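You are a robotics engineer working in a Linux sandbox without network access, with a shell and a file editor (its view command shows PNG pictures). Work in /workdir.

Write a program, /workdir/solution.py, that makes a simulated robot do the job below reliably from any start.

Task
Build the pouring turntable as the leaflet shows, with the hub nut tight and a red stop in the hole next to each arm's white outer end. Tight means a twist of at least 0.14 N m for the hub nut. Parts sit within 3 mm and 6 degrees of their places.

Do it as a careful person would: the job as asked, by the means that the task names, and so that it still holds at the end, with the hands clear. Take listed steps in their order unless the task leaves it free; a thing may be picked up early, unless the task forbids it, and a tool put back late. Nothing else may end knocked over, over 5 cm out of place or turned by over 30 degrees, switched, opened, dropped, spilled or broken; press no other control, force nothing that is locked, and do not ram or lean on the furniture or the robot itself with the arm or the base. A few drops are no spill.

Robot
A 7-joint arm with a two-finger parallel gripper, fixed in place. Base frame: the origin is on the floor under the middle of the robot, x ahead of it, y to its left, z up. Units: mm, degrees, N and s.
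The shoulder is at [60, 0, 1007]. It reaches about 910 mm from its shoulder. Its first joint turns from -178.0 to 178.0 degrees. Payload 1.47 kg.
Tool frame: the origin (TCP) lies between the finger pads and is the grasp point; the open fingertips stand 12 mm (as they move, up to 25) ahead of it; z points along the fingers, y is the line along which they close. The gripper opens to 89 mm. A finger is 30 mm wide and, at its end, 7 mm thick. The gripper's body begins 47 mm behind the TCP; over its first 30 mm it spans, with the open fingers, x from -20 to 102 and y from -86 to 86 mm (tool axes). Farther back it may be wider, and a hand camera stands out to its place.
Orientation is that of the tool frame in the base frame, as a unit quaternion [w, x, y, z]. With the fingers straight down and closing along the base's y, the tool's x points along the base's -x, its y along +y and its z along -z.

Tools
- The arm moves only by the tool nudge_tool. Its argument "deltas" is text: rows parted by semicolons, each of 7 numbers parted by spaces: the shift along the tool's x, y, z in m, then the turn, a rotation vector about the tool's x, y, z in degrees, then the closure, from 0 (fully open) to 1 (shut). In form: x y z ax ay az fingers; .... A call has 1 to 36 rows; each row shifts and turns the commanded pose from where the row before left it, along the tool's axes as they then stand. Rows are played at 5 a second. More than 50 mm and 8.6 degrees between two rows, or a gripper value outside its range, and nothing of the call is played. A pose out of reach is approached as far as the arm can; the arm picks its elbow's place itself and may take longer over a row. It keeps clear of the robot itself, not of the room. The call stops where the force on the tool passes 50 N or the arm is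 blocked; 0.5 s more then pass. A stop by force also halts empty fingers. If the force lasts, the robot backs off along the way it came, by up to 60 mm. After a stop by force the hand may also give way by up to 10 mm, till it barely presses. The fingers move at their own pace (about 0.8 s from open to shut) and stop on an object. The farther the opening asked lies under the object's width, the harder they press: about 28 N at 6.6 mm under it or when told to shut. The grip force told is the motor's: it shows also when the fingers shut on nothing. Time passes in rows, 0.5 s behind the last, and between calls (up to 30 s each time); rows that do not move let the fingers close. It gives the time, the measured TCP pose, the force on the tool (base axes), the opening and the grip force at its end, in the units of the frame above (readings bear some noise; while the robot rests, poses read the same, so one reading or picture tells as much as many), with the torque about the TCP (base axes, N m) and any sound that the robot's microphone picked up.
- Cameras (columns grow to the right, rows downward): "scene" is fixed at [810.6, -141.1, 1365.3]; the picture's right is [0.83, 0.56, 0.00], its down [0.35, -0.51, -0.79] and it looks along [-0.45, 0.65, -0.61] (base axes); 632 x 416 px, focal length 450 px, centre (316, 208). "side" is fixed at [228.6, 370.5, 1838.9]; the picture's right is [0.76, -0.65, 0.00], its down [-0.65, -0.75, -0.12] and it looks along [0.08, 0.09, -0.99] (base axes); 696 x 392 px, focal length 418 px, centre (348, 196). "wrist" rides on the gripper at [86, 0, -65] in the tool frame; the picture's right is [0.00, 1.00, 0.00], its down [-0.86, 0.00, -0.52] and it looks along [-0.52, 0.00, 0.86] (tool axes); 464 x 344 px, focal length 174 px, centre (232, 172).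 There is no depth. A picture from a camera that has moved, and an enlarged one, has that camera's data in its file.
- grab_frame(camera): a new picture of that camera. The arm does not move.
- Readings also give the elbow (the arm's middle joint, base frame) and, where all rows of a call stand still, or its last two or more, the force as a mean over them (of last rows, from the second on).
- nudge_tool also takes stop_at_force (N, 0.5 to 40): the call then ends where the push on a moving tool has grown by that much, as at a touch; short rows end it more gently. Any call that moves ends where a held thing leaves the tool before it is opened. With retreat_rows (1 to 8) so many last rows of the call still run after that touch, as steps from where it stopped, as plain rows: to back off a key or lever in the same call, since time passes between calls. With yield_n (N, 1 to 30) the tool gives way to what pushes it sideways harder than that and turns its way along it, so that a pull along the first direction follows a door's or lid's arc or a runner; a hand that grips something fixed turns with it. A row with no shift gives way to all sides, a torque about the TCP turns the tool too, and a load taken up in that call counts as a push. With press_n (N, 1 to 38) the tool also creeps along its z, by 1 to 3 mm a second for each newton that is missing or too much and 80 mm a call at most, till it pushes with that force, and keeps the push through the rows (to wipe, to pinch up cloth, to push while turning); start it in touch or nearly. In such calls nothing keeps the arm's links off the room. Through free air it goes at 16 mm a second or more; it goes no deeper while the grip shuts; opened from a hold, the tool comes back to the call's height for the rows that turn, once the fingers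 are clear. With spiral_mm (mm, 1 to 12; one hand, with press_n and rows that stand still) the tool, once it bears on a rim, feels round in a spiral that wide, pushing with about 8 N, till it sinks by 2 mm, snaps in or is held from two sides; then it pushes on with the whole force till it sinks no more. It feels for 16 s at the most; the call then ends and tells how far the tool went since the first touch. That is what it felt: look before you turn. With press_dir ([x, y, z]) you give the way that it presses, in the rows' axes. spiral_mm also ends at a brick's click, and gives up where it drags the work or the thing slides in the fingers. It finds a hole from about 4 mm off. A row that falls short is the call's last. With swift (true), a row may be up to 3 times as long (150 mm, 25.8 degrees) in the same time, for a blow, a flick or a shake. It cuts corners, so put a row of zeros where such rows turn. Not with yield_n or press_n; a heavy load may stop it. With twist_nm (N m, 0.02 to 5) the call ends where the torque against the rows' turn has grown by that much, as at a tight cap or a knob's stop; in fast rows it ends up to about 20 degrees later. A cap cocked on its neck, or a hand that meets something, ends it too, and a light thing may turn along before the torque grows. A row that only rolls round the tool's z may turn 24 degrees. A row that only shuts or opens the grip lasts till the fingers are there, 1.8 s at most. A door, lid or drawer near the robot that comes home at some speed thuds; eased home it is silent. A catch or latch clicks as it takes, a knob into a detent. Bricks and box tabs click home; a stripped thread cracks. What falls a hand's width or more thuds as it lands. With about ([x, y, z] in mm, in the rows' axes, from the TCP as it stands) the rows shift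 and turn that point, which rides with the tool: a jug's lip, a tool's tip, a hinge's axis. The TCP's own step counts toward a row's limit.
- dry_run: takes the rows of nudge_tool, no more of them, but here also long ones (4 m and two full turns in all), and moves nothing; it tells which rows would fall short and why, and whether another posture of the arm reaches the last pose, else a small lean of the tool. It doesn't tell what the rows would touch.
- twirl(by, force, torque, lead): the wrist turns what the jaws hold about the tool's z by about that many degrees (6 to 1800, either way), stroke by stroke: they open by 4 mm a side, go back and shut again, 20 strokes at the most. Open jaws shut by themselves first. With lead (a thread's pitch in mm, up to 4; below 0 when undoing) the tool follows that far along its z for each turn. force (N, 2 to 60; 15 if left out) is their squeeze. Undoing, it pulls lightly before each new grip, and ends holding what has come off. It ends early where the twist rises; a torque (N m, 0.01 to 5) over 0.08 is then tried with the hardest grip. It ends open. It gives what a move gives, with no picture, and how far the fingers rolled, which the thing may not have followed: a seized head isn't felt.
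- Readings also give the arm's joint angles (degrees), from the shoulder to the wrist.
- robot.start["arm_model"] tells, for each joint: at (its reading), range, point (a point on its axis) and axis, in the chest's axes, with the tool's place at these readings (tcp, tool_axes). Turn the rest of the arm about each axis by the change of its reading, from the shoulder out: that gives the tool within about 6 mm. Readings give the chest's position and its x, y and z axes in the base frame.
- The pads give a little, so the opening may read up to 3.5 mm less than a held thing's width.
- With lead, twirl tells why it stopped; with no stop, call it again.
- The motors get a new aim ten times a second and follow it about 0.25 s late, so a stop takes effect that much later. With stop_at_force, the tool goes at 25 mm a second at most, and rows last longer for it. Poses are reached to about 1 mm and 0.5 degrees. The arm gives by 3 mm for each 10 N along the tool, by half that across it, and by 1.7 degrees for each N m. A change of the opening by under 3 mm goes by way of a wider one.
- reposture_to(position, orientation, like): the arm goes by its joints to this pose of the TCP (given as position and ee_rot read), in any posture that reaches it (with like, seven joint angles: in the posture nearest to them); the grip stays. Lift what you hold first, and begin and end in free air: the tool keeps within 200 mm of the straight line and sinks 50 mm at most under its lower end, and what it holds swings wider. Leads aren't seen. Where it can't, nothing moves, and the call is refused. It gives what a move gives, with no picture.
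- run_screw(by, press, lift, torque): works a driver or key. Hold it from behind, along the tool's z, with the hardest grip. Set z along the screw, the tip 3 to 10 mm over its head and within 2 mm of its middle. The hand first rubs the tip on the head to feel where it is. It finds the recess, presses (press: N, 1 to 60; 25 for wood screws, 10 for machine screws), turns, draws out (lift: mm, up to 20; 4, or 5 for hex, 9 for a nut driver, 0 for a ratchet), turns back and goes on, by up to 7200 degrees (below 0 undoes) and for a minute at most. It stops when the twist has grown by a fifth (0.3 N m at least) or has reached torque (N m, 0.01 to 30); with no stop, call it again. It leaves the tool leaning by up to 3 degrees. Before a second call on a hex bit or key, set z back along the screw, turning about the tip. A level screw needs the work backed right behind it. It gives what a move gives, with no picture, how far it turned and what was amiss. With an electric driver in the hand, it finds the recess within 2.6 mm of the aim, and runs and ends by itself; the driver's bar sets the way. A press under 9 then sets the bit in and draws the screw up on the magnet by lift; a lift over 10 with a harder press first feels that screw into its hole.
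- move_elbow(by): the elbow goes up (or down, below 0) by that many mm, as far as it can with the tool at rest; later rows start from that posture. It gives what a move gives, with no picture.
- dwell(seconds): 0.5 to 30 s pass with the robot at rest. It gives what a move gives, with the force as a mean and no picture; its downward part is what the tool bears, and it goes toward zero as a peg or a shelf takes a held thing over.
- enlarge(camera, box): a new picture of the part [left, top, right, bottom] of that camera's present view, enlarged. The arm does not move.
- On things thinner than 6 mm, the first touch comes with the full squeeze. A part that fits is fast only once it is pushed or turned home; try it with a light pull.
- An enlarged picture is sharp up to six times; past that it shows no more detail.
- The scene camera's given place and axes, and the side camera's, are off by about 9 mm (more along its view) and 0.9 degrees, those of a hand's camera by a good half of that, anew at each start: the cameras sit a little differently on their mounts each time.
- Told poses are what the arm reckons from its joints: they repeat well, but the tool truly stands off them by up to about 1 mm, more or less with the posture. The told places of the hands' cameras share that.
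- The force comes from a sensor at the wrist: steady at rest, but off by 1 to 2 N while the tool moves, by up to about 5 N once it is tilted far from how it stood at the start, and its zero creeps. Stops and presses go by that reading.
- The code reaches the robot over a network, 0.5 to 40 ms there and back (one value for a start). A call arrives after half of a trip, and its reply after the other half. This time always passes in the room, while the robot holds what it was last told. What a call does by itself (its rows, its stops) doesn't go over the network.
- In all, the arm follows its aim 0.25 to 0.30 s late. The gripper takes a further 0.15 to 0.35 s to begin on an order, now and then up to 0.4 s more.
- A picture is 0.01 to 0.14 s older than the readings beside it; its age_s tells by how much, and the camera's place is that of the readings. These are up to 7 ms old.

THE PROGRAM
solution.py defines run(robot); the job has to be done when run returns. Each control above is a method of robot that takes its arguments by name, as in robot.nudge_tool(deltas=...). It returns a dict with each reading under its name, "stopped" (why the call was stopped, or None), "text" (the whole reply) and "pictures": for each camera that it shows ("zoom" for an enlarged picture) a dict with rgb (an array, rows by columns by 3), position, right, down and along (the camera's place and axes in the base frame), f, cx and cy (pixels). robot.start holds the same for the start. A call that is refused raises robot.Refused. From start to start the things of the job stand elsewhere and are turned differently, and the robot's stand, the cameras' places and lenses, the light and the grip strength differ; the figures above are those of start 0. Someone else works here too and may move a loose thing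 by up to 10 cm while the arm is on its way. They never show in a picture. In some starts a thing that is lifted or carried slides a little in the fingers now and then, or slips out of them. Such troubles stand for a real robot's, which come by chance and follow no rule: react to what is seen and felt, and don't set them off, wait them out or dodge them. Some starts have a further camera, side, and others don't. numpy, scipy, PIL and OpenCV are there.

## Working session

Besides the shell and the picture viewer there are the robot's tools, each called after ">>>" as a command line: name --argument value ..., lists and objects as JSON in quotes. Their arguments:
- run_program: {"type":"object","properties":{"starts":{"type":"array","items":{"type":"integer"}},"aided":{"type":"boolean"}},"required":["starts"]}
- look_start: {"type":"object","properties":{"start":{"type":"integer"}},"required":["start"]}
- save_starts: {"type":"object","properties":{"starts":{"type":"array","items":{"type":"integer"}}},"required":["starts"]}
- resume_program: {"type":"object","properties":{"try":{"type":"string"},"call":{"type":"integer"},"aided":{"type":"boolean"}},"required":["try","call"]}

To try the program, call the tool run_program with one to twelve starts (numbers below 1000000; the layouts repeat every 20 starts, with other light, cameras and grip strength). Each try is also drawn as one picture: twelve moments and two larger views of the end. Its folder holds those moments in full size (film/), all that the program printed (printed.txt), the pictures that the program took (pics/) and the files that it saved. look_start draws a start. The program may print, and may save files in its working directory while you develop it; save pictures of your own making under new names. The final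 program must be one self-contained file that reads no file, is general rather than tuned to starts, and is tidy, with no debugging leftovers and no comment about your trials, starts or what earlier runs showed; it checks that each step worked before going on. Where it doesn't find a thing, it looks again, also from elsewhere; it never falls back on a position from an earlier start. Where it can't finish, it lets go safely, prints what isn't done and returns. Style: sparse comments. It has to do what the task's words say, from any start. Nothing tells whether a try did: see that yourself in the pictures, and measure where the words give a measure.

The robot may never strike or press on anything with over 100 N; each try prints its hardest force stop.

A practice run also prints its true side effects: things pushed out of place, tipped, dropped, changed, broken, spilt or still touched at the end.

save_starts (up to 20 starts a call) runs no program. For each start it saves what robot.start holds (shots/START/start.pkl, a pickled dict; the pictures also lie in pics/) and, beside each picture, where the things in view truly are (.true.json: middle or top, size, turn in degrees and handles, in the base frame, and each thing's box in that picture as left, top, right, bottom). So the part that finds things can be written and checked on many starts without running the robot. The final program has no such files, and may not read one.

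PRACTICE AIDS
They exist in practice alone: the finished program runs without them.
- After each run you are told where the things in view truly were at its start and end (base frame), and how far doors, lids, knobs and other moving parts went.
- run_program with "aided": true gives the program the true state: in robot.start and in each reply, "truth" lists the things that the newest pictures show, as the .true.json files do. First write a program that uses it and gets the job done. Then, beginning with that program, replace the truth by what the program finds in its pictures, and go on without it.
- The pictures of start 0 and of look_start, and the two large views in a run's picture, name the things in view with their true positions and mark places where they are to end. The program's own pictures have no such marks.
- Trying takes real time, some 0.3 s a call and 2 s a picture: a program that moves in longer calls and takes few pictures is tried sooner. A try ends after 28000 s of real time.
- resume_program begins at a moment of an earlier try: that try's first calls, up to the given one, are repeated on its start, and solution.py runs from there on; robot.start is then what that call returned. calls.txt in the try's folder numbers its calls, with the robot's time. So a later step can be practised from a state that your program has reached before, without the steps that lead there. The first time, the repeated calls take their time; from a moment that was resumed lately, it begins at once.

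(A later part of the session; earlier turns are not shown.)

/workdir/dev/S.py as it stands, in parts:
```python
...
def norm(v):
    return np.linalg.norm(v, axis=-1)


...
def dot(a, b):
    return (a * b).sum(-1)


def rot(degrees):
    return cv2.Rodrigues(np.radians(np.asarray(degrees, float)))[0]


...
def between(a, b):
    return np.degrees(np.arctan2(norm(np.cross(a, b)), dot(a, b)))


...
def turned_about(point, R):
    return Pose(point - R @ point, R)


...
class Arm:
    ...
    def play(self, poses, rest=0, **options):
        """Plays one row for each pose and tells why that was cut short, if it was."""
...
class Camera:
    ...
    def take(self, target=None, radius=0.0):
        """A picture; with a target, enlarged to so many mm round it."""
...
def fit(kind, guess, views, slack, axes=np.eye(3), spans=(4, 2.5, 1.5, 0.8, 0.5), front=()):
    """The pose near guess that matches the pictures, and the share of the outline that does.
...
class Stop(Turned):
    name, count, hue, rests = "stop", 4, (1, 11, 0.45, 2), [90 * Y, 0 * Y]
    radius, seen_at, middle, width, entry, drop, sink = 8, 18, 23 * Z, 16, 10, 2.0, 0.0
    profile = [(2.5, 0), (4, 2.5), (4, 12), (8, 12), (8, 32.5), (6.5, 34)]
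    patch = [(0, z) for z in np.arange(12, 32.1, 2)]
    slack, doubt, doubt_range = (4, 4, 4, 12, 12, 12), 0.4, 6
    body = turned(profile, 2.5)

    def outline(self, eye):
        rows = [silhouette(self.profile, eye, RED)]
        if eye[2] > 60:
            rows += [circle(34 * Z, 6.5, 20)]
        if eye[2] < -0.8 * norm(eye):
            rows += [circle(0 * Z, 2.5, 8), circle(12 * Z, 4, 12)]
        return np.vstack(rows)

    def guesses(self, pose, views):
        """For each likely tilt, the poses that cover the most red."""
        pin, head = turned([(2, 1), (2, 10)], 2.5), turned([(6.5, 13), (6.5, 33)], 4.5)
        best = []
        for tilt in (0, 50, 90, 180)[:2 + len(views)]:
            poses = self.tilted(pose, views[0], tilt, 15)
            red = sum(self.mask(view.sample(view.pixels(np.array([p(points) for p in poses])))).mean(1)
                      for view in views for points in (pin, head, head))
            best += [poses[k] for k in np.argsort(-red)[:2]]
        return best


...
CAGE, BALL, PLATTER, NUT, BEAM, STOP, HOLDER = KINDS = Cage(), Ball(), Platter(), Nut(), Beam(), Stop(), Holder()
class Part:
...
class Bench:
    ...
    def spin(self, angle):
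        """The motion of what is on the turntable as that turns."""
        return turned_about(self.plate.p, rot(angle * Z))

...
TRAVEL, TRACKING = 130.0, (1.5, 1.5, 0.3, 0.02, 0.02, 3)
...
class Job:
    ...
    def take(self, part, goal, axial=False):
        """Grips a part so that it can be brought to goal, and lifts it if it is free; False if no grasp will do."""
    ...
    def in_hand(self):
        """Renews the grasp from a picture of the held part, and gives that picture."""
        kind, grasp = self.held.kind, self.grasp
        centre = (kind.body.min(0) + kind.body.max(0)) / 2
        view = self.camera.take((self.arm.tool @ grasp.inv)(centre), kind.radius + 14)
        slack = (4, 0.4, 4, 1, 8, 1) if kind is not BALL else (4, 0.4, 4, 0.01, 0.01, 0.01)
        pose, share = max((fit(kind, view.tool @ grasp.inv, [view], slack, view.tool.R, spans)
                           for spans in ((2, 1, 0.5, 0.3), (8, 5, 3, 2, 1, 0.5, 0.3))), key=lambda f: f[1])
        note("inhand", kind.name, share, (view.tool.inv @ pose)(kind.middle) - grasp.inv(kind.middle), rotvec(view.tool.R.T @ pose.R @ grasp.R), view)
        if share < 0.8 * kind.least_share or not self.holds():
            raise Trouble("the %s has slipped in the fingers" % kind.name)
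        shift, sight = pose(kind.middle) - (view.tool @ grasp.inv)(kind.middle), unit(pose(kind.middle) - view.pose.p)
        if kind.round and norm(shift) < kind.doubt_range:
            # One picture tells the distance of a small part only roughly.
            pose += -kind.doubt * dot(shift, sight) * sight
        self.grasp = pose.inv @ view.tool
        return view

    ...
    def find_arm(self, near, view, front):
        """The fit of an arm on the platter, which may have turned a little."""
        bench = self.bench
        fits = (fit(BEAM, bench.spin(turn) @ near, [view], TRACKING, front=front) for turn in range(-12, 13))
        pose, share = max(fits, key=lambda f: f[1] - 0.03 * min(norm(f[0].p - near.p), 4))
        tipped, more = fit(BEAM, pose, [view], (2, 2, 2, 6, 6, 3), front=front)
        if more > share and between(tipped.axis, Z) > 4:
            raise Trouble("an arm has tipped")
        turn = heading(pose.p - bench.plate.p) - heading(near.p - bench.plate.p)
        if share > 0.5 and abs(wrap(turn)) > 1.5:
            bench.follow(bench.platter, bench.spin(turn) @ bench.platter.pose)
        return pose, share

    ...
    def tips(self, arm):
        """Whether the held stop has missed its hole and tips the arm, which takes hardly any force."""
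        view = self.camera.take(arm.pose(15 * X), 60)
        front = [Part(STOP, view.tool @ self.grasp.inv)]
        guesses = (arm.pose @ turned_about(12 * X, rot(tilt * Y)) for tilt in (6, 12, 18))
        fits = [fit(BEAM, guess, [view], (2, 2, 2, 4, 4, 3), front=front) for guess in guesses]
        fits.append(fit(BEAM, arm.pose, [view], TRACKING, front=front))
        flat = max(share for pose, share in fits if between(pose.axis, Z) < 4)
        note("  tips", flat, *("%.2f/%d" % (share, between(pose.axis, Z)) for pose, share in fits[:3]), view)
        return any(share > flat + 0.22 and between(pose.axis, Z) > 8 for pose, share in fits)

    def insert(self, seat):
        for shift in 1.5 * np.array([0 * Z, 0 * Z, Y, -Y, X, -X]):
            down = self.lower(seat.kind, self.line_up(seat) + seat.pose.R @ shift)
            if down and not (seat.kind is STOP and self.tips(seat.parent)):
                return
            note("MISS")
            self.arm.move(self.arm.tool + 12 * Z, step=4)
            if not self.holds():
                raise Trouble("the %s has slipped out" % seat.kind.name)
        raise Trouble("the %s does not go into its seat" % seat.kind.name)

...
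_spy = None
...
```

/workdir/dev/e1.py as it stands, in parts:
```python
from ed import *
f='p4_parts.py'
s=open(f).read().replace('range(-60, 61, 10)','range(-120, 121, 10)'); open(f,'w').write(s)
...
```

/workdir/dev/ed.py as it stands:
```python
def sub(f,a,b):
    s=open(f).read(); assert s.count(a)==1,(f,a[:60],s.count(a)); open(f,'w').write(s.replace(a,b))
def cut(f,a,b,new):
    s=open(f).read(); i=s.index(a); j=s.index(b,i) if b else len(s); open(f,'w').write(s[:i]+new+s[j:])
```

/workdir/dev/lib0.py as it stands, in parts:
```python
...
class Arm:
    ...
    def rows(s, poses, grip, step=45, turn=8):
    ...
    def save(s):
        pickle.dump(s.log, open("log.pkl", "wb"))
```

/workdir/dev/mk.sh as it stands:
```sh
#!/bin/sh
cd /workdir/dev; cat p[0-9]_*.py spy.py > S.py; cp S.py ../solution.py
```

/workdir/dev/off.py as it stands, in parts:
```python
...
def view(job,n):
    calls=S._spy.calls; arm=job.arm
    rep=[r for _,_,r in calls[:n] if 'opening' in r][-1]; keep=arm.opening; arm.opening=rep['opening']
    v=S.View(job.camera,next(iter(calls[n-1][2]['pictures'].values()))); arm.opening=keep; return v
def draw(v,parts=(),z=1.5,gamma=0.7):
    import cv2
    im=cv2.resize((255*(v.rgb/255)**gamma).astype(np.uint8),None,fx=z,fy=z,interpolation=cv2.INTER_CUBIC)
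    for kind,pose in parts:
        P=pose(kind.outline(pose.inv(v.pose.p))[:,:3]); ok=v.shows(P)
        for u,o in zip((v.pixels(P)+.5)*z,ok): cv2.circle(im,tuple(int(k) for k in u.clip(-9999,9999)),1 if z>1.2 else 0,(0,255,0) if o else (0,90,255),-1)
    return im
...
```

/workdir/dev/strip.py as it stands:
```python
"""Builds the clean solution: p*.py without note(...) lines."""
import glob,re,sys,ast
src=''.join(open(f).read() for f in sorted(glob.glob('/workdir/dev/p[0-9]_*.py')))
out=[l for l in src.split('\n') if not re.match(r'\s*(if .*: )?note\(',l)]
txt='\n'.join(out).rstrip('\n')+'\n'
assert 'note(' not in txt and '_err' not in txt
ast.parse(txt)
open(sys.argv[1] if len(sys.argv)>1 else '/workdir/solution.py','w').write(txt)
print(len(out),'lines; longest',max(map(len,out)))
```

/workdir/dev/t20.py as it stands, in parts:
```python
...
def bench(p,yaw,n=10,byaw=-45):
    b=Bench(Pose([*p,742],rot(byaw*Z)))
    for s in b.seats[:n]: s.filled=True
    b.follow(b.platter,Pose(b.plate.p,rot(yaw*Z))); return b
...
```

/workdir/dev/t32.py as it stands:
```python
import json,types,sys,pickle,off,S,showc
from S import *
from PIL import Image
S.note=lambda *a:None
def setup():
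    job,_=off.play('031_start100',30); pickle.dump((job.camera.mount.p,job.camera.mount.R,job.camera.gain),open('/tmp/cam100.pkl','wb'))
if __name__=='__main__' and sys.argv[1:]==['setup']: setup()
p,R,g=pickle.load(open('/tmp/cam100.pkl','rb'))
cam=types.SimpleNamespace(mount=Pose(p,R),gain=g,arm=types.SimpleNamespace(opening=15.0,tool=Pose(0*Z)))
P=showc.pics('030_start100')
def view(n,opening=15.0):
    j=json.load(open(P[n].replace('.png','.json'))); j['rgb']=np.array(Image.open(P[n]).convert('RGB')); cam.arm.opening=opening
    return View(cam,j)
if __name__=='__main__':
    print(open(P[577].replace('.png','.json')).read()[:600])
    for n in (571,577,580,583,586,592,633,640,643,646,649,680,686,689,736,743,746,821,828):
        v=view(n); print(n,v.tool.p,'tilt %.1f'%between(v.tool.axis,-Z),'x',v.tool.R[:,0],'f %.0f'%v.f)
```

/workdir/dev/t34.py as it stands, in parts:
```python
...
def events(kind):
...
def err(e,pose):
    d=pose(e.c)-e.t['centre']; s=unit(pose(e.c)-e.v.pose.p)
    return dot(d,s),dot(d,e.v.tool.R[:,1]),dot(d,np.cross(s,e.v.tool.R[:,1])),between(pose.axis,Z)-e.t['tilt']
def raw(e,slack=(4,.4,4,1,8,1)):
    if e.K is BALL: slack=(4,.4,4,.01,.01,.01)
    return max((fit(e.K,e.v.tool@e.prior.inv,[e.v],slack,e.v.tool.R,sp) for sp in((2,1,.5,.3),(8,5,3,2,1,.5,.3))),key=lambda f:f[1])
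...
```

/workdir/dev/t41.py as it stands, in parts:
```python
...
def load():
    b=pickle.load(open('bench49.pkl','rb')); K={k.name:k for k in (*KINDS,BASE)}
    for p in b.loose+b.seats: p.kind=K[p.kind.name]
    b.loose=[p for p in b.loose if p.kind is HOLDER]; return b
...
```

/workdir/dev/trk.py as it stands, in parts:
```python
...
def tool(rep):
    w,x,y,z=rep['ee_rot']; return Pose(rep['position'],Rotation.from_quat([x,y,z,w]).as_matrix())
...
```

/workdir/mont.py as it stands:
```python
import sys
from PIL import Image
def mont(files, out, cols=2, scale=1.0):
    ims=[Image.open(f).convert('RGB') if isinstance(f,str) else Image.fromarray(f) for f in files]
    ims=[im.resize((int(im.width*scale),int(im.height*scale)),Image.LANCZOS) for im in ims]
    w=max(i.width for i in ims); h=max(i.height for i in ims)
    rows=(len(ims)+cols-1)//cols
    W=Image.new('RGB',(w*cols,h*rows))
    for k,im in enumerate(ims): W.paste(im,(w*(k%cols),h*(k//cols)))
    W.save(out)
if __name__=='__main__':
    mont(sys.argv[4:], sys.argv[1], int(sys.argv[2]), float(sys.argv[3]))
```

```bash
cd /workdir/dev; grep -c "grip missed" ../runs/02[6-9]_*/log.txt ../runs/03[1-4]_*/log.txt | grep -v ":0"; for x in "48 226 250" "60 220 245" "9 250 272" "60 315 335" "64 288 304" "100 185 200" "63 250 282"; do set -- $x; echo "== $1"; awk -v a=$2 -v b=$3 '$1>=a && $1<=b' ../runs/034_start$1/log.txt | grep -v sits | cut -c1-170; done
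```

```text
../runs/026_start44/log.txt:1
../runs/026_start47/log.txt:7
../runs/034_start48/log.txt:1
../runs/034_start60/log.txt:1
../runs/034_start9/log.txt:1
== 48
226  511 track platter 0.86 [-0.3  0.2 -0.6] 0.09 yaw_err -0.3 <pic 226>
230  515 inspect arm:93(e2) arm:93(e2) stop:82(e2) stop:80(e2) [281.6 560.3 742.8]
230  515 plan arm 0.61 37 [10.   0.  25.4] 8.00 [464.2  -4.1  29.6  28.5]
232  519 pregrasp arm 0.99 [ 0.1  0.2 -0.3] [ 0.1 -0.5  0. ] <pic 232>
235  524 gripped 0.00 [-0.4 -0.1 -0.3]
237  527 TROUBLE the grip missed the arm
242  532 inspect arm:94(e2) arm:93(e2) stop:83(e2) [241.  600.9 742.8]
242  532 plan arm 0.59 37 [10.   0.  25.4] 8.00 [493.   -5.4  33.5  34.6]
245  536 pregrasp arm 0.99 [ 0.2  0.1 -0.3] [ 0.2 -0.6  0. ] <pic 245>
248  542 gripped 24.10 [-0.5  0.1 -0.4]
== 60
223  508 inspect arm:97(e1) arm:97(e2) arm:89(e2) arm:54(e5) [ 94.2 676.9 742.3]
223  508 plan arm 0.36 37 [10.   0.  23.4] 0.00 [582.6  -0.4  54.9  44.1]
226  515 pregrasp arm 1.00 [0.2 0.2 0. ] [ 0.1 -0.1  0. ] <pic 226>
229  520 gripped 0.00 [-0.1  0.9  0.3]
231  524 TROUBLE the grip missed the arm
235  528 inspect arm:99(e1) arm:96(e2) stop:86(e2) stop:82(e11 t175/0) [175.6 595.1 742.3]
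235  528 plan arm 0.35 37 [10.   0.  23.4] 0.00 [507.7  -0.3  43.9  35.9]
238  533 pregrasp arm 1.00 [-0.3  0.1 -0.1] [-0.   0.1  0.1] <pic 238>
241  538 gripped 23.90 [-0.4  0.8  0.5]
244  543 inhand arm 0.89 [0.3 0.1 0.4] [-0.  -0.1 -0. ] <pic 244>
245  543 track platter 0.66 [ 0.2 -0.1 -0. ] -0.06 yaw_err -0.2 <pic 245>
== 9
253  557 inspect arm:99(e2) [ 18.3 603.2 742. ]
253  557 plan arm 0.29 37 [ 0.   0.  23.4] 0.00 [511.4   0.5  44.1  17.1]
255  560 pregrasp arm 0.98 [ 0.   0.1 -0.1] [ 0.2 -0.1  0. ] <pic 255>
258  566 gripped 0.00 [-0.3  0.3 -0.2]
260  569 TROUBLE the grip missed the arm
264  574 inspect arm:98(e2) arm:96(e2) arm:96(e2) stop:92(e2) stop:91(e2) [174.3 453.4 742. ]
264  574 plan arm 0.30 37 [ 0.   0.  23.4] 0.00 [376.2   0.5  31.   31.4]
266  579 pregrasp arm 0.95 [ 0.   0.  -0.1] [ 0.1 -0.4 -0. ] <pic 266>
269  584 gripped 24.00 [ 0.   0.5 -0.1]
272  590 inhand arm 0.98 [-1.1 -0.1  0.1] [ 0.2 -0.2 -0. ] <pic 272>
== 60
319  659 inspect stop:98(e2 t89/90) stop:90(e2) stop:89(e2) stop:85(e1) [260.8 510.9 742.3]
319  659 plan stop 0.65 29 [-10.   0.  19.] 30.00 [430.2 -56.4  30.5 107. ]
321  665 pregrasp stop 1.00 [ 0.1  0.5 -0.1] [-0.1 -0.3  0. ] <pic 321>
324  670 gripped 16.10 [-0.4  0.8  0.8]
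328  676 inhand stop 0.41 [ 4.1 -0.  -4.4] [ 0.3 -1.2  0.2] <pic 328>
329  676 TROUBLE an arm has tipped
329  676 PARK [182.3 593.3 782.1] 31.18 0.00
333  685   down [-0.2  0.3  1.5] [-0.5  0.6  1.7]
== 64
290  608 gripped 24.10 [-0.3 -0.2 -0.2]
294  615 inhand arm 0.98 [0.3 0.  0.6] [-0.1 -0.5 -0.4] <pic 294>
295  615 track platter 0.93 [-0.2 -0.4 -0.1] 0.01 yaw_err -0.3 <pic 295>
297  618 lower [0.4 0.1 9.3] [-0.4 -0.2 -0.6]
297  618 MISS
300  621 inhand arm 0.98 [-0. -0.  0.] [0. 0. 0.] <pic 300>
301  621 track platter 0.90 [-0.1  0.2 -0.1] 0.88 yaw_err 0.6 <pic 301>
303  625 lower [-0.2 -0.2 -0.4] [-0.2 -0.1  0.3]
== 100
185  281 pregrasp platter 0.94 [ 0.2 -0.2 -0. ] [-0.  -0.   0.1] <pic 185>
188  286 gripped 31.20 [ 0.6  0.  -0.1]
192  292 inhand platter 0.88 [-0.7 -0.   1. ] [-0.3 -0.2  0.8] <pic 192>
194  296 lower [ 0.7  0.9 30.6] [ 1.1  0.3 -2. ]
194  296 MISS
197  299 inhand platter 0.92 [-0.9 -0.1 -0.8] [-1.5 -5.2  2.9] <pic 197>
199  301 inhand platter 0.90 [-0.  0.  0.] [-0.  -0.1  0.1] <pic 199>
== 63
250  365 inspect plat:97(e2) stop:98(e1) [268.2 741.8 742.2]
250  365 plan platter 0.41 45 [-10.    0.   18.6] 20.00 [619.2  -5.5  40.2  13.6]
252  368 pregrasp platter 0.97 [-0.1  0.3 -0. ] [0.1 0.  0. ] <pic 252>
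255  373 gripped 29.60 [-0.6  0.7  0.3]
258  378 inhand platter 0.97 [0.4 0.  0.5] [-0.5  0.4  1.7] <pic 258>
260  382 lower [-0.9  0.2 29. ] [-0.5  0.8 -1.7]
260  382 MISS
263  385 inhand platter 0.96 [-0.1  0.  -0.1] [-0.1 -0.3  0.2] <pic 263>
265  391 lower [-0.3  0.2 -0.4] [-5.3 -2.5  1.7]
268  395 track platter 0.93 [-1.  -0.4  0. ] -0.54 yaw_err -0.2 <pic 268>
273  400 inspect hub :93(t46 z-4) stop:95(e1) stop:91(e2) [367.4 294.1 742.2]
273  400 plan hub nut 1.27 43 [10.   0.  21.7] 40.00 [318.5  38.3  21.5 -23.5]
276  407 pregrasp hub nut 0.86 [-0.6 -0.3 -1. ] [-0.4  0.4 -0. ] <pic 276>
279  412 gripped 28.40 [-0.9  0.7  0.4]
280  413 PARK [613.2 164.8 776.5] 40.00 0.00
```

```bash
cd /workdir/dev; cat > t46.py <<'E'
import pickle,sys,numpy as np
run,a,b=sys.argv[1],int(sys.argv[2]),int(sys.argv[3])
start,calls=pickle.load(open('/workdir/runs/%s/calls.pkl'%run,'rb'))
for k in range(a,b+1):
    n,kw,rep=calls[k-1]
    print(k,n,{x:(y if x!='deltas' else '%d rows, last %s'%(y.count(';')+1,y.split(';')[-1].split()[-1])) for x,y in kw.items()},rep.get('clock'),rep.get('position'),'open',rep.get('opening'),'ff',rep.get('finger_force'),'F',rep.get('contact_force'),rep.get('stopped'), rep.get('sound',''))
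    if rep.get('pictures'): print('      ',[(np.round(t['centre']).tolist(),t['yaw'],t['tilt']) for t in rep.get('truth',[]) if sys.argv[4] in t['name']])
E
python t46.py 034_start48 230 242 arm; python t46.py 034_start60 226 235 arm; python t46.py 034_start9 255 264 arm
```

```text
230 enlarge {'camera': 'wrist', 'box': [115, 44, 354, 222]} None None open None ff None F None None 
       [([104.0, 722.0, 748.0], 19.0, 0), ([495.0, 607.0, 795.0], 90.0, 0), ([241.0, 600.0, 748.0], 45.0, 0), ([282.0, 559.0, 748.0], 45.0, 0)]
231 nudge_tool {'deltas': '8 rows, last 0.584270'} 518.8 [256.5, 533.1, 812.9] open 36.8 ff 0.1 F [-0.4, -0.1, -0.4] None 
232 enlarge {'camera': 'wrist', 'box': [126, 70, 347, 234]} None None open None ff None F None None 
       [([104.0, 722.0, 748.0], 19.0, 0), ([495.0, 607.0, 795.0], 90.0, 0), ([241.0, 600.0, 748.0], 45.0, 0), ([282.0, 559.0, 748.0], 45.0, 0)]
233 nudge_tool {'deltas': '2 rows, last 0.584270'} 519.8 [256.8, 533.5, 802.1] open 36.8 ff 0.0 F [-0.4, -0.2, -0.4] None 
234 nudge_tool {'deltas': '9 rows, last 0.584270', 'stop_at_force': 5} 522.1 [260.1, 537.1, 772.5] open 36.8 ff 0.0 F [-0.3, -0.2, -0.3] None 
235 nudge_tool {'deltas': '2 rows, last 1.000000'} 523.7 [260.1, 537.1, 772.5] open 0.0 ff 22.7 F [-0.4, -0.1, -0.3] None 
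236 nudge_tool {'deltas': '2 rows, last 0.651685'} 525.3 [260.1, 537.1, 772.5] open 30.8 ff 0.1 F [-0.4, -0.2, -0.3] None 
237 nudge_tool {'deltas': '7 rows, last 0.651685'} 527.3 [256.3, 532.3, 811.7] open 30.8 ff 0.1 F [-0.4, -0.3, -0.4] None 
238 nudge_tool {'deltas': '9 rows, last 0.000000'} 529.7 [329.3, 511.6, 898.0] open 88.9 ff 0.1 F [-0.5, 0.0, -0.4] None 
239 enlarge {'camera': 'wrist', 'box': [23, 41, 282, 233]} None None open None ff None F None None 
       [([104.0, 722.0, 748.0], 19.0, 0), ([495.0, 607.0, 795.0], 90.0, 0), ([241.0, 600.0, 748.0], 45.0, 0), ([319.0, 602.0, 748.0], 46.0, 0)]
240 move_elbow {'by': 200} 530.6 [329.2, 511.7, 897.9] open 88.9 ff 0.0 F [-0.7, -0.2, -0.4] None 
241 nudge_tool {'deltas': '5 rows, last 0.000000'} 532.2 [222.9, 542.9, 897.7] open 88.9 ff 0.0 F [-0.4, 0.0, -0.2] None 
242 enlarge {'camera': 'wrist', 'box': [117, 48, 355, 225]} None None open None ff None F None None 
       [([104.0, 722.0, 748.0], 19.0, 0), ([495.0, 607.0, 795.0], 90.0, 0), ([241.0, 600.0, 748.0], 45.0, 0), ([319.0, 602.0, 748.0], 46.0, 0)]
226 enlarge {'camera': 'wrist', 'box': [122, 59, 353, 231]} None None open None ff None F None None 
       [([-34.0, 724.0, 748.0], 145.0, 0), ([94.0, 677.0, 748.0], 45.0, 0), ([113.0, 602.0, 748.0], -127.0, 0), ([176.0, 595.0, 748.0], 45.0, 0)]
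227 nudge_tool {'deltas': '2 rows, last 0.584270'} 516.0 [74.8, 657.4, 801.7] open 37.2 ff 0.1 F [-0.2, 0.6, 0.6] None 
228 nudge_tool {'deltas': '9 rows, last 0.584270', 'stop_at_force': 5} 518.4 [74.5, 656.7, 772.2] open 37.2 ff 0.1 F [-0.1, 1.0, 0.3] None 
229 nudge_tool {'deltas': '2 rows, last 1.000000'} 520.2 [74.5, 656.7, 772.3] open 0.0 ff 19.4 F [-0.1, 0.9, 0.3] None 
230 nudge_tool {'deltas': '2 rows, last 0.651685'} 521.8 [74.5, 656.7, 772.3] open 30.7 ff 0.1 F [-0.1, 0.9, 0.0] None 
231 nudge_tool {'deltas': '7 rows, last 0.651685'} 523.7 [73.5, 656.4, 812.3] open 30.7 ff 0.1 F [-0.3, 0.8, 0.2] None 
232 nudge_tool {'deltas': '11 rows, last 0.000000'} 526.6 [271.2, 513.1, 899.0] open 88.3 ff 0.1 F [-0.4, 0.9, 0.6] None 
233 enlarge {'camera': 'wrist', 'box': [18, 30, 284, 228]} None None open None ff None F None None 
       [([-34.0, 724.0, 748.0], 145.0, 0), ([112.0, 770.0, 748.0], 38.0, 0), ([113.0, 602.0, 748.0], -127.0, 0), ([176.0, 595.0, 748.0], 45.0, 0)]
234 nudge_tool {'deltas': '5 rows, last 0.000000'} 528.2 [164.0, 534.3, 898.7] open 88.3 ff 0.2 F [-0.2, 0.7, 0.3] None 
235 enlarge {'camera': 'wrist', 'box': [113, 39, 356, 219]} None None open None ff None F None None 
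       [([-34.0, 724.0, 748.0], 145.0, 0), ([112.0, 770.0, 748.0], 38.0, 0), ([113.0, 602.0, 748.0], -127.0, 0), ([176.0, 595.0, 748.0], 45.0, 0)]
255 enlarge {'camera': 'wrist', 'box': [123, 84, 350, 252]} None None open None ff None F None None 
       [([20.0, 604.0, 748.0], 77.0, 0), ([388.0, 499.0, 795.0], 91.0, 0), ([110.0, 470.0, 748.0], -129.0, 0), ([176.0, 453.0, 748.0], 45.0, 0)]
256 nudge_tool {'deltas': '2 rows, last 0.584270'} 561.2 [16.0, 586.3, 801.2] open 37.2 ff 0.2 F [-0.1, 0.3, -0.3] None 
257 nudge_tool {'deltas': '9 rows, last 0.584270', 'stop_at_force': 5} 563.6 [14.2, 586.2, 771.7] open 37.2 ff 0.1 F [-0.5, 0.3, -0.1] None 
258 nudge_tool {'deltas': '2 rows, last 1.000000'} 565.5 [14.2, 586.2, 771.7] open 0.0 ff 20.6 F [-0.3, 0.3, -0.2] None 
259 nudge_tool {'deltas': '2 rows, last 0.651685'} 567.1 [14.1, 586.2, 771.7] open 30.8 ff 0.1 F [-0.5, 0.4, -0.2] None 
260 nudge_tool {'deltas': '7 rows, last 0.651685'} 569.1 [14.5, 585.6, 811.5] open 30.8 ff 0.1 F [-0.4, 0.1, 0.0] None 
261 nudge_tool {'deltas': '13 rows, last 0.000000'} 572.4 [264.8, 357.5, 905.0] open 88.3 ff 0.1 F [-0.9, 1.0, 0.5] None 
262 enlarge {'camera': 'wrist', 'box': [3, 9, 290, 222]} None None open None ff None F None None 
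       [([112.0, 570.0, 748.0], 80.0, 0), ([388.0, 499.0, 795.0], 91.0, 0), ([110.0, 470.0, 748.0], -129.0, 0), ([176.0, 453.0, 748.0], 45.0, 0)]
263 nudge_tool {'deltas': '5 rows, last 0.000000'} 574.0 [156.3, 384.1, 906.2] open 88.3 ff 0.0 F [-0.7, 0.8, 0.1] None 
264 enlarge {'camera': 'wrist', 'box': [104, 15, 367, 210]} None None open None ff None F None None 
       [([112.0, 570.0, 748.0], 80.0, 0), ([388.0, 499.0, 795.0], 91.0, 0), ([110.0, 470.0, 748.0], -129.0, 0), ([176.0, 453.0, 748.0], 45.0, 0)]
```

```bash
cd /workdir/dev; awk '$1>=329 && $1<=480' ../runs/034_start60/log.txt | grep -v "sits\|track" | cut -c1-150; cat > t47.py <<'E'
import off,S,numpy as np,sys,pickle,cv2
from S import *
from PIL import Image
ims=[]
oi=S.Job.in_hand
def ih(s):
    g0=s.grasp; v=oi(s)
    if v.number in (328,):
        ims.append(off.draw(v,[(STOP,v.tool@g0.inv)],1.0)); ims.append(off.draw(v,[(STOP,v.tool@s.grasp.inv)],1.0))
        T=[t for t in S._spy.truth if 'stop' in t['name']]; p=(v.tool@s.grasp.inv)(17*Z); t=min(T,key=lambda t:norm(p-t['centre']))
        print('true-fit in tool',v.tool.R.T@(t['centre']-p),'true-prior',v.tool.R.T@(t['centre']-(v.tool@g0.inv)(17*Z)),t['tilt'])
    return v
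S.Job.in_hand=ih
fa=S.Job.find_arm
def f(s,near,view,front):
    if view.number==329:
        fits = (fit(BEAM, s.bench.spin(turn) @ near, [view], TRACKING, front=front) for turn in range(-12, 13))
        pose, share = max(fits, key=lambda f: f[1] - 0.03 * min(norm(f[0].p - near.p), 4))
        tipped, more = fit(BEAM, pose, [view], (2, 2, 2, 6, 6, 3), front=front)
        print(share,more,between(tipped.axis,Z),pose.p-near.p)
        ims.append(off.draw(view,[(BEAM,pose)],1.0))
    return fa(s,near,view,front)
S.Job.find_arm=f
off.play('034_start60',329)
Image.fromarray(np.hstack([cv2.resize(i,(464,344)) for i in ims])).save('/tmp/m.png')
E
python t47.py
```

```text
329  676 TROUBLE an arm has tipped
329  676 PARK [182.3 593.3 782.1] 31.18 0.00
333  685   down [-0.2  0.3  1.5] [-0.5  0.6  1.7]
340  694 inspect stop:99(e2) stop:89(e2) [182.3 593.3 742.3]
342  697 AGAIN 0.61 [-0.1 -0.5  0. ] <pic 342>
346  711 audit xxxxxxxxxxxxxx....
350  719 inspect stop:100(e2 t90/90) stop:95(e1) stop:81(e2 t4/0) [388.8 558.8 742.3]
354  726 inspect stop:83(e2) stop:81(e1) [178.2 464.8 742.3]
354  726 plan stop 0.42 29 [-10.   0.  19.] 20.00 [391.5 -37.   31.5 106.8]
356  731 pregrasp stop 1.00 [ 0.5  0.3 -0.2] [-0.3 -0.8  0.1] <pic 356>
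359  736 gripped 16.10 [-0.3  0.8  1. ]
363  742 inhand stop 0.64 [-2.1  0.1  2.6] [0.  0.6 0. ] <pic 363>
364  742   parent arm 0.82 [-0.4 -0.2  0.1] -0.02 <pic 364>
366  745 lower [-0.5 -0.  -1.1] [-0.3  0.7  0.3]
367  745   tips 0.98 0.67/16 0.57/10 0.65/8 <pic 367>
376  756 inspect stop:99(e2 t91/90) stop:85(e1) [281.1 443.3 742.3]
376  756 plan stop 0.60 29 [-10.  -0.  22.] 10.00 [401.2 -15.7  29.5  73.1]
379  762 pregrasp stop 0.91 [-0.7 -0.1 -0.1] [-0.7 -1.1 -0.2] <pic 379>
382  767 gripped 16.10 [-0.6  0.8  1. ]
386  774 inhand stop 0.69 [ 0.2  0.1 -1.5] [0.6 0.  0.1] <pic 386>
387  774   parent arm 0.93 [ 0.1  0.2 -0. ] 0.79 <pic 387>
389  777 lower [ 0.7 -0.1  0.3] [-0.4  0.5  0.9]
390  777   tips 0.99 0.92/0 0.29/28 0.32/16 <pic 390>
399  788 inspect stop:99(e2 t90/90) [360.7 438.8 742.3]
399  788 plan stop 3.46 20 [-10.    0.   23.5] 90.00 [ 477.5  -24.7   50.3 -143.9]
402  796 pregrasp stop 0.95 [-0.1  0.2 -0.2] [ 0.2 -0.2  0.4] <pic 402>
405  801 gripped 15.20 [-0.1  0.6  1. ]
406  803 PARK [575.8 222.4 773.8] 0.00 90.00
410  812   down [0.4 0.2 0.2] [-0.4  0.6  1.3]
418  823 inspect stop:99(e2 t93/90) [575.8 222.4 742.3]
424  829 inspect stop:99(e3 t94/90) [578.7 213.  742.3]
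424  829 plan stop 2.88 29 [-10.    0.   23.5] 40.00 [ 544.3   52.4   76.  -139. ]
427  836 pregrasp stop 0.95 [ 0.5 -0.8 -2.3] [-4.8 -2.  -0.3] <pic 427>
430  841 gripped 15.50 [0.  0.8 0.5]
435  850 inhand stop 0.75 [-0.1  0.   1.4] [ 0.  -1.1 -0. ] <pic 435>
436  850   parent arm 0.98 [ 0.3  1.7 -0. ] -0.86 <pic 436>
438  854 lower [-0.2  0.2 -0. ] [-0.2  0.3  0.8]
439  854   tips 0.97 0.64/10 0.21/14 0.29/18 <pic 439>
450  863 survey stop:87(e1)
456  870 inspect stop:91(e1) [183.8 594.3 742.3]
456  870 plan stop 0.15 29 [ 0.   0.  17.5] 0.00 [529.9   0.3  47.2   3. ]
459  874 pregrasp stop 0.91 [ 0.2 -0.1 -0.2] [-0.6 -0.1  0. ] <pic 459>
462  879 gripped 16.10 [-0.1  0.7  0.7]
466  885 inhand stop 0.78 [-1.1  0.1 -0.8] [ 0.4  0.7 -0. ] <pic 466>
467  885   parent arm 0.95 [ 0.4 -0.6 -0.2] -0.23 <pic 467>
469  888 lower [ 0.7  0.4 -0.8] [-0.8  0.7  0.7]
470  888   tips 1.00 1.00/0 0.47/16 0.17/23 <pic 470>
478  903 audit xxxxxxxxxxxxxxxxxx
true-fit in tool [-2.2  0.5  3.3] true-prior [0.  0.6 0.4] 0
0.813953488372093 0.8260869565217391 13.741463418634675 [-0.4  0.1  0.2]
```

View /tmp/m.png

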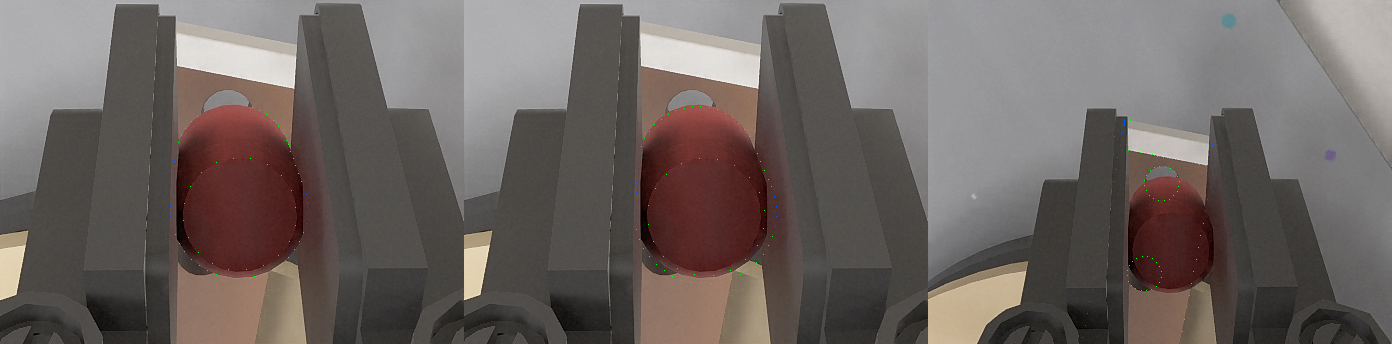

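```bash
cd /workdir/dev; cat t34.py; ls inhand | tr '\n' ' '; cat t35.py | head -50
```

```text
import glob,pickle,types,sys,S
from S import *
S.note=lambda *a:None
KIND={k.name:k for k in KINDS}
def events(kind):
    for f in sorted(glob.glob('inhand/*.pkl')):
        for e in pickle.load(open(f,'rb')):
            if e['kind']!=kind: continue
            e=types.SimpleNamespace(**e); d=e.view
            v=View.__new__(View); v.camera=types.SimpleNamespace(mount=Pose(*e.mount),gain=e.gain); v.rgb=d['rgb'].astype(np.float32); v.told=Pose(*d['told']); v.tool=v.told@CAMERA.inv
            v.f,v.centre,v.opening,v.reading,v.number=d['f'],d['centre'],d['opening'],Pose(*d['reading']),d['number']
            e.v,e.prior,e.post,e.K=v,Pose(*e.prior),Pose(*e.post),KIND[kind]
            e.c={'stop':17,'platter':15,'cage':8}.get(kind,e.K.middle[2])*Z
            T=[t for t in e.truth if S._NAME.get(t['name'],t['name'])==kind]
            if kind=='hub nut': T=[dict(centre=(v.tool@e.prior.inv)(e.c),tilt=0)]
            if not T: continue
            e.t=min(T,key=lambda t:norm((v.tool@e.prior.inv)(e.c)-t['centre']))
            if norm((v.tool@e.prior.inv)(e.c)-e.t['centre'])<15: yield e
def err(e,pose):
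    d=pose(e.c)-e.t['centre']; s=unit(pose(e.c)-e.v.pose.p)
    return dot(d,s),dot(d,e.v.tool.R[:,1]),dot(d,np.cross(s,e.v.tool.R[:,1])),between(pose.axis,Z)-e.t['tilt']
def raw(e,slack=(4,.4,4,1,8,1)):
    if e.K is BALL: slack=(4,.4,4,.01,.01,.01)
    return max((fit(e.K,e.v.tool@e.prior.inv,[e.v],slack,e.v.tool.R,sp) for sp in((2,1,.5,.3),(8,5,3,2,1,.5,.3))),key=lambda f:f[1])
def report(tag,E,R,extra=''):
    R=np.array(R); tilt=np.array([between(e.prior.axis,-Z) for e in E])
    for lo,hi in((0,12),(12,25),(25,180)):
        s=(tilt>=lo)&(tilt<hi)
        if s.any(): print('%-10s %3d-%3d n%3d'%(tag,lo,hi,s.sum()),' '.join('%s %5.2f±%.2f(%.1f)'%(n,R[s,k].mean(),R[s,k].std(),abs(R[s,k]).max()) for k,n in enumerate(('sight','y','up','tilt','share')[:R.shape[1]])))
if __name__=='__main__':
    E=list(events('stop')); print(E[0].t)
    report('prior',E,[err(e,e.v.tool@e.prior.inv) for e in E])
    report('post',E,[err(e,e.v.tool@e.post.inv) for e in E])
    F=[raw(e) for e in E]; report('raw',E,[(*err(e,f[0]),f[1]) for e,f in zip(E,F)])
    hb=S.hand_boxes
    def hb2(o):
        b=hb(o); b[2,0,1]=o/2; return b
    S.hand_boxes=hb2
    F=[raw(e) for e in E]; report('open',E,[(*err(e,f[0]),f[1]) for e,f in zip(E,F)])
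027_start47.pkl 027_start61.pkl 027_start62.pkl 027_start63.pkl 027_start64.pkl 027_start65.pkl 027_start66.pkl 027_start67.pkl 027_start68.pkl 027_start69.pkl 027_start70.pkl 027_start74.pkl 028_start47.pkl 028_start67.pkl 028_start71.pkl 028_start72.pkl 028_start73.pkl 028_start75.pkl 028_start76.pkl 028_start77.pkl 028_start78.pkl 028_start79.pkl 028_start80.pkl 028_start87.pkl 029_start81.pkl 029_start82.pkl 029_start83.pkl 029_start84.pkl 029_start85.pkl 029_start86.pkl 029_start88.pkl 029_start89.pkl 029_start90.pkl 029_start91.pkl 029_start92.pkl 029_start93.pkl 031_start100.pkl 031_start94.pkl 031_start95.pkl 031_start96.pkl from t32 import *
import off
hb=S.hand_boxes
def hb2(o):
    b=hb(o); b[2,0,1]=o/2; return b
near=Pose([431,485,762.7+27],rot(-59*Z))
for variant in (hb,hb2):
  S.hand_boxes=variant
  a=np.array([-np.sin(np.radians(30)),0,-np.cos(np.radians(30))]); R=swing(Z,a); g=Pose(np.array([-10,0,23.5])-R@STOP.middle,R)
  for n in (577,580,583,586,686,689,828):
    v=view(n,15.6)
    if n in(686,828): g=Pose(np.array([-10,0,23.5])-R@STOP.middle,R)
    pose,sh=max((fit(STOP,v.tool@g,[v],(4,.4,4,1,8,1),v.tool.R,sp) for sp in((2,1,.5,.3),(8,5,3,2,1,.5,.3))),key=lambda f:f[1])
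    shift=pose(STOP.middle)-(v.tool@g)(STOP.middle); s=unit(pose(STOP.middle)-v.pose.p)
    if norm(shift)<4.5: pose+=-.4*dot(shift,s)*s
    g=v.tool.inv@pose; w=view(n+1,15.6); out=[]
    for zs in (.3,1,3):
        arm,sa=max((fit(BEAM,near+d,[w],(1.5,1.5,zs,.02,.02,3),front=[Part(STOP,pose)]) for d in (0*X,3*X,-3*X)),key=lambda f:f[1]); out.append('%s %.2f'%(arm(np.array([40,0,14])),sa))
    print(n,'sh%.2f pitch %.1f'%(sh,between(g.axis,-Z)),'centre',g(17*Z),'tip',g.p,'hole',*out)
print(w.pose.p)
```

```bash
cd /workdir/dev; grep -ln "inhand/" t*.py; cat t33.py | head -40
```

```text
t34.py
from t32 import *
import off
# the grasp: from the pregrasp picture, with the stop lying flat
ims=[]
def grasp_for(tilt,shift,z):
    R=rot(tilt*Y)  # placeholder
for n in (577,580,583,586,640,646):
    v=view(n); out=[]
    for pitch in (20,25,30,35,40,45):
        a=np.array([-np.sin(np.radians(pitch)),0,-np.cos(np.radians(pitch))]); R=swing(Z,a)
        best=max((fit(STOP,v.tool@Pose(np.array([x,0,z])-R@STOP.middle,R),[v],(4,0.4,4,1,1,1),v.tool.R,(8,5,3,2,1,.5,.3)) for x in (-10,-4,2) for z in (14,20)),key=lambda f:f[1])
        q=v.tool.inv@best[0]; out.append('%d:%.0f sh%.2f (%.1f %.1f)'%(pitch,between(q.axis,-Z),best[1],*q(STOP.middle)[[0,2]]))
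        if pitch==30: keep=best[0]
    print(n,' | '.join(out)); ims.append(off.draw(v,[(STOP,keep)],z=1.3))
from mont import mont
mont(ims,'/tmp/m.png',3)
```

```bash
cd /workdir/dev; grep -ln "inhand" *.py | grep -v "^S\|^p[0-9]"; cat > t48.py <<'E'
import off,S,numpy as np,sys,pickle
from S import *
oi=S.Job.in_hand; E=[]
def ih(s):
    g0=s.grasp; kind=s.held.kind; take=s.camera.take; got=[]
    def t(*a): got.append(take(*a)); return got[-1]
    s.camera.take=t
    try: return oi(s)
    finally:
        del s.camera.take
        if got:
            v=got[0]; P=lambda p:(p.p,p.R)
            E.append(dict(kind=kind.name,run=run,view=dict(rgb=v.rgb.astype(np.uint8),told=P(v.told),f=v.f,centre=v.centre,opening=v.opening,reading=P(v.reading),number=v.number),mount=P(s.camera.mount),gain=s.camera.gain,prior=P(g0),post=P(s.grasp),truth=S._spy.truth))
S.Job.in_hand=ih
fa=S.Job.find_arm
def f(s,near,view,front):
    fits = (fit(BEAM, s.bench.spin(turn) @ near, [view], TRACKING, front=front) for turn in range(-12, 13))
    pose, share = max(fits, key=lambda f: f[1] - 0.03 * min(norm(f[0].p - near.p), 4))
    tipped, more = fit(BEAM, pose, [view], (2, 2, 2, 6, 6, 3), front=front)
    T=[t for t in S._spy.truth if t['name']=='turntable arm']; t=min(T,key=lambda t:norm(near(7*Z)-t['centre']))
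    print('ARM',run,view.number,'flat %.2f free %.2f tilt %.1f true %d'%(share,more,between(tipped.axis,Z),t['tilt']),flush=True)
    return fa(s,near,view,front)
S.Job.find_arm=f
new=S.Job.tips
def old(self,arm):
    view = self.camera.take(arm.pose(15 * X), 60)
    front = [Part(STOP, view.tool @ self.grasp.inv)]
    guesses = (arm.pose @ turned_about(12 * X, rot(tilt * Y)) for tilt in (0, 6, 12, 18))
    pose, share = max((fit(BEAM, guess, [view], (2, 2, 2, 4, 4, 3), front=front) for guess in guesses), key=lambda f: f[1])
    return share > 0.5 and between(pose.axis, Z) > 6
au=S.Job.audit
def old_audit(self):
    ins=self.inspect; n=len(self.bench.fitted)
    self.inspect=lambda *a: ins(*a) if len(self.bench.fitted)<n else None
    try: au(self)
    finally: del self.inspect
for run in sys.argv[1:]:
    E.clear(); S.Job.tips=old if run<'034' else new; S.Job.audit=old_audit if run<'034' else au
    off.play(run,log='/tmp/off%s.txt'%run); pickle.dump(E,open('inhand/%s.pkl'%run,'wb'))
E
R=($(ls ../runs | grep "^03[34]_")); (python t48.py ${R[@]:0:9} > /tmp/a.txt 2>&1 & python t48.py ${R[@]:9} > /tmp/b.txt 2>&1; wait); cat /tmp/a.txt /tmp/b.txt | grep ARM | awk '$9>3 || $11>0' ; grep -h "Error\|Trouble" /tmp/a.txt /tmp/b.txt | grep -v "^ "; cat /tmp/a.txt /tmp/b.txt | grep -c ARM
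```

```text
hook3.py
t34.py
Still running in the background as job /tmp/bash_jobs.1000/8232e95bb375 (pid 15496).
```

```bash
cat /tmp/a.txt /tmp/b.txt | grep ARM | awk '{print $2}' | uniq -c | tr '\n' ' '; ps aux | grep t48 | head -3; cat /tmp/a.txt /tmp/b.txt | grep ARM | awk '$9>3 || $11>0'
```

```text
agent    15734  0.0  0.0   4320  2624 ?        S    09:47   0:00 grep t48
ARM 033_start100 465 flat 0.60 free 0.75 tilt 12.2 true 12
ARM 033_start100 510 flat 0.85 free 0.73 tilt 11.0 true 0
ARM 033_start100 562 flat 0.27 free 0.97 tilt 20.5 true 21
ARM 033_start48 331 flat 0.78 free 0.73 tilt 5.9 true 0
ARM 033_start48 337 flat 0.49 free 0.75 tilt 9.2 true 10
ARM 033_start48 391 flat 0.28 free 0.46 tilt 8.1 true 21
ARM 033_start48 467 flat 0.50 free 0.74 tilt 11.3 true 10
ARM 033_start48 620 flat 0.55 free 0.65 tilt 14.2 true 9
ARM 033_start48 705 flat 0.24 free 0.37 tilt 8.2 true 14
ARM 033_start48 752 flat 0.62 free 0.77 tilt 14.5 true 9
ARM 033_start48 806 flat 0.61 free 0.77 tilt 8.4 true 9
ARM 033_start49 314 flat 0.32 free 0.93 tilt 9.6 true 10
ARM 033_start49 400 flat 0.34 free 0.97 tilt 13.8 true 14
ARM 033_start51 431 flat 0.41 free 0.92 tilt 10.0 true 11
ARM 033_start51 548 flat 0.20 free 0.19 tilt 3.0 true 21
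ARM 033_start51 598 flat 0.22 free 0.23 tilt 3.0 true 13
ARM 033_start53 379 flat 0.39 free 0.98 tilt 8.9 true 10
ARM 033_start53 446 flat 0.44 free 0.95 tilt 7.3 true 8
ARM 033_start53 493 flat 0.36 free 0.98 tilt 10.2 true 11
ARM 033_start53 540 flat 0.32 free 0.97 tilt 8.0 true 9
ARM 033_start53 640 flat 0.46 free 0.97 tilt 7.1 true 8
ARM 033_start97 371 flat 0.49 free 0.88 tilt 7.6 true 8
ARM 033_start97 446 flat 0.31 free 0.39 tilt 8.5 true 13
ARM 033_start97 496 flat 0.46 free 0.92 tilt 8.3 true 9
ARM 033_start97 545 flat 0.49 free 0.90 tilt 8.5 true 9
ARM 034_start60 329 flat 0.81 free 0.83 tilt 13.7 true 0
```

```bash
cd /workdir/dev; cat > t49.py <<'E'
from t34 import *
E=list(events('stop')); rows=[]
for e in E:
    pose,share=raw(e); pr=e.v.tool@e.prior.inv
    ang=between(pr.axis,e.v.pose.p-pr(STOP.middle))
    rows.append((ang,share,*err(e,pr),*err(e,pose),between(e.prior.axis,-Z)))
R=np.array(rows); np.save('/tmp/R.npy',R); pickle.dump([(getattr(e,'run',''),e.v.number) for e in E],open('/tmp/N.pkl','wb'))
E
timeout 560 python t49.py; python - <<'E'
import numpy as np
R=np.load('/tmp/R.npy'); print(len(R))
for lo,hi in ((0,20),(20,30),(30,45),(45,70),(70,180)):
  for a,b in ((0,.55),(.55,.7),(.7,1.1)):
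    s=(R[:,0]>=lo)&(R[:,0]<hi)&(R[:,1]>=a)&(R[:,1]<b)
    if s.any():
        p,f=R[s,2],R[s,6]
        print('angle %3d-%3d share %.2f-%.2f n%3d prior sight %5.2f±%.2f(%.1f) up ±%.2f(%.1f) | fit sight %5.2f±%.2f(%.1f) up %5.2f±%.2f(%.1f) | mix rms'%(lo,hi,a,b,s.sum(),p.mean(),p.std(),abs(p).max(),R[s,4].std(),abs(R[s,4]).max(),f.mean(),f.std(),abs(f).max(),R[s,8].mean(),R[s,8].std(),abs(R[s,8]).max()),' '.join('%.2f'%np.sqrt(np.mean((d*p+(1-d)*f)**2)) for d in (0,.4,.7,1)))
E
```

```text
296
angle   0- 20 share 0.00-0.55 n  2 prior sight -1.25±0.93(2.2) up ±0.15(0.6) | fit sight -1.62±4.64(6.3) up  0.49±0.31(0.8) | mix rms 4.92 2.83 1.55 1.56
angle   0- 20 share 0.55-0.70 n  1 prior sight -1.48±0.00(1.5) up ±0.00(1.1) | fit sight -0.19±0.00(0.2) up  0.21±0.00(0.2) | mix rms 0.19 0.71 1.10 1.48
angle   0- 20 share 0.70-1.10 n  2 prior sight -0.18±0.37(0.6) up ±0.77(1.5) | fit sight  1.72±0.14(1.9) up  0.45±0.88(1.3) | mix rms 1.73 0.96 0.45 0.41
angle  20- 30 share 0.00-0.55 n  5 prior sight -1.35±0.68(2.5) up ±0.42(0.7) | fit sight -0.71±0.94(1.4) up -0.05±0.25(0.4) | mix rms 1.18 1.03 1.19 1.51
angle  20- 30 share 0.55-0.70 n 44 prior sight -1.44±0.61(2.4) up ±0.73(2.0) | fit sight -0.68±1.52(4.6) up  0.21±0.59(1.8) | mix rms 1.66 1.45 1.44 1.57
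angle  20- 30 share 0.70-1.10 n  2 prior sight -0.95±0.00(1.0) up ±0.32(0.8) | fit sight  2.32±0.78(3.1) up -0.23±0.10(0.3) | mix rms 2.44 1.11 0.23 0.95
angle  30- 45 share 0.00-0.55 n  3 prior sight  0.37±1.08(1.7) up ±0.93(1.7) | fit sight  1.21±1.10(2.7) up  0.60±1.30(2.4) | mix rms 1.63 1.34 1.20 1.14
angle  30- 45 share 0.55-0.70 n 20 prior sight -0.56±1.10(2.6) up ±0.80(2.5) | fit sight -0.20±1.36(2.8) up  0.69±0.59(1.9) | mix rms 1.37 1.18 1.15 1.23
angle  30- 45 share 0.70-1.10 n 64 prior sight -0.52±1.22(4.0) up ±0.79(2.6) | fit sight -0.24±0.81(2.1) up  0.89±0.55(2.1) | mix rms 0.84 0.93 1.10 1.33
angle  45- 70 share 0.55-0.70 n  9 prior sight -0.91±0.75(2.5) up ±0.72(1.8) | fit sight -0.44±0.56(1.2) up  0.59±0.47(1.6) | mix rms 0.72 0.85 1.00 1.18
angle  45- 70 share 0.70-1.10 n122 prior sight -0.45±1.14(4.1) up ±0.77(2.1) | fit sight -0.29±0.74(2.3) up  0.70±0.57(1.9) | mix rms 0.80 0.88 1.03 1.23
angle  70-180 share 0.70-1.10 n 22 prior sight -0.30±1.00(2.2) up ±0.64(2.6) | fit sight  0.21±1.03(2.5) up  1.16±0.34(1.9) | mix rms 1.05 0.95 0.96 1.04
```

```bash
pkill -f t48.py; cd /workdir/dev; python - <<'E'
from ed import sub,cut
sub('p6_job.py','if more > share and between(tipped.axis, Z) > 4:','if more > share + 0.08 and between(tipped.axis, Z) > 4:')
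sub('p6_job.py','share > flat + 0.22','share > flat + 0.25')
sub('p6_job.py','''        for shift in 1.5 * np.array([0 * Z, 0 * Z, Y, -Y, X, -X]):''','''        for attempt, shift in enumerate(1.5 * np.array([0 * Z, 0 * Z, Y, -Y, X, -X])):''')
sub('p6_job.py','''not (seat.kind is STOP and self.tips(seat.parent))''','''not (seat.kind is STOP and attempt < 2 and self.tips(seat.parent))''')
sub('p6_job.py','''            # One picture tells the distance of a small part only roughly.
            pose += -kind.doubt * dot(shift, sight) * sight''','''            # One picture tells the distance of a small part only roughly, and a poor fit not at all.
            pose += -np.clip(1.9 - 2 * share, kind.doubt, 1) * dot(shift, sight) * sight''')
sub('p4_parts.py','(4, 4, 4, 12, 12, 12), 0.4, 6','(4, 4, 4, 12, 12, 12), 0.4, 8')
E
./mk.sh; cp S.py S035.py; python strip.py; cp ../solution.py clean035.py; python -m pyflakes ../solution.py 2>&1 | head; sed -n 1,110p ../solution.py
```

```text
1898 lines; longest 120
python3.13: No module named pyflakes
"""Builds the pouring turntable, guided by the wrist camera. Units: mm, degrees, N."""
from contextlib import suppress
from functools import cached_property
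from itertools import product

import cv2
import numpy as np
from scipy.ndimage import gaussian_filter1d
from scipy.spatial import cKDTree
from scipy.spatial.transform import Rotation

X, Y, Z = np.eye(3)


class Trouble(Exception):
    """A step did not work out."""


def norm(v):
    return np.linalg.norm(v, axis=-1)


def unit(v):
    return v / np.maximum(norm(v), 1e-9)[..., None]


def dot(a, b):
    return (a * b).sum(-1)


def rot(degrees):
    return cv2.Rodrigues(np.radians(np.asarray(degrees, float)))[0]


def rotvec(R):
    return Rotation.from_matrix(R).as_rotvec(degrees=True)


def heading(v):
    return np.degrees(np.arctan2(v[..., 1], v[..., 0]))


def level(yaw):
    return rot(yaw * Z)[:, 0]


def wrap(angle, period=360):
    return (angle + period / 2) % period - period / 2


def between(a, b):
    return np.degrees(np.arctan2(norm(np.cross(a, b)), dot(a, b)))


def swing(a, b):
    """The shortest turn that takes direction a to b."""
    axis = np.cross(a, b)
    if norm(axis) < 1e-9:
        axis = np.cross(a, X if abs(a[0]) < 0.9 else Y)
    return rot(unit(axis) * between(a, b))


class Pose:
    """A place and an orientation, or an array of them."""

    def __init__(self, p, R=np.eye(3)):
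        self.p, self.R = np.array(p, float), R

    @staticmethod
    def stack(poses):
        return Pose([pose.p for pose in poses], np.array([pose.R for pose in poses]))

    def __getitem__(self, index):
        return Pose(self.p[index], self.R[index])

    def __matmul__(self, other):
        return Pose(self.p + dot(self.R, other.p[..., None, :]), self.R @ other.R)

    def __call__(self, points):
        return points @ self.R.swapaxes(-1, -2) + (self.p if self.p.ndim == 1 else self.p[..., None, :])

    def __add__(self, shift):
        return Pose(self.p + shift, self.R)

    @property
    def inv(self):
        back = self.R.swapaxes(-1, -2)
        return Pose(-dot(back, self.p[..., None, :]), back)

    @property
    def flat(self):
        return Pose(self.p.reshape(-1, 3), self.R.reshape(-1, 3, 3))

    @property
    def axis(self):
        return self.R[..., 2]


def turned_about(point, R):
    return Pose(point - R @ point, R)


def alike(a, b, distance, angle):
    return norm(a.p - b.p) < distance and norm(rotvec(a.R.T @ b.R)) < angle


# ---------------------------------------------------------------- the arm

SHOULDER = np.array([60.0, 0.0, 1007.0])
UPPER_ARM, FOREARM, FOREARM_BEND, WRIST_SIDE, WRIST_BACK = 297.7, 351.2, 12.75, 76.0, 247.0
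```

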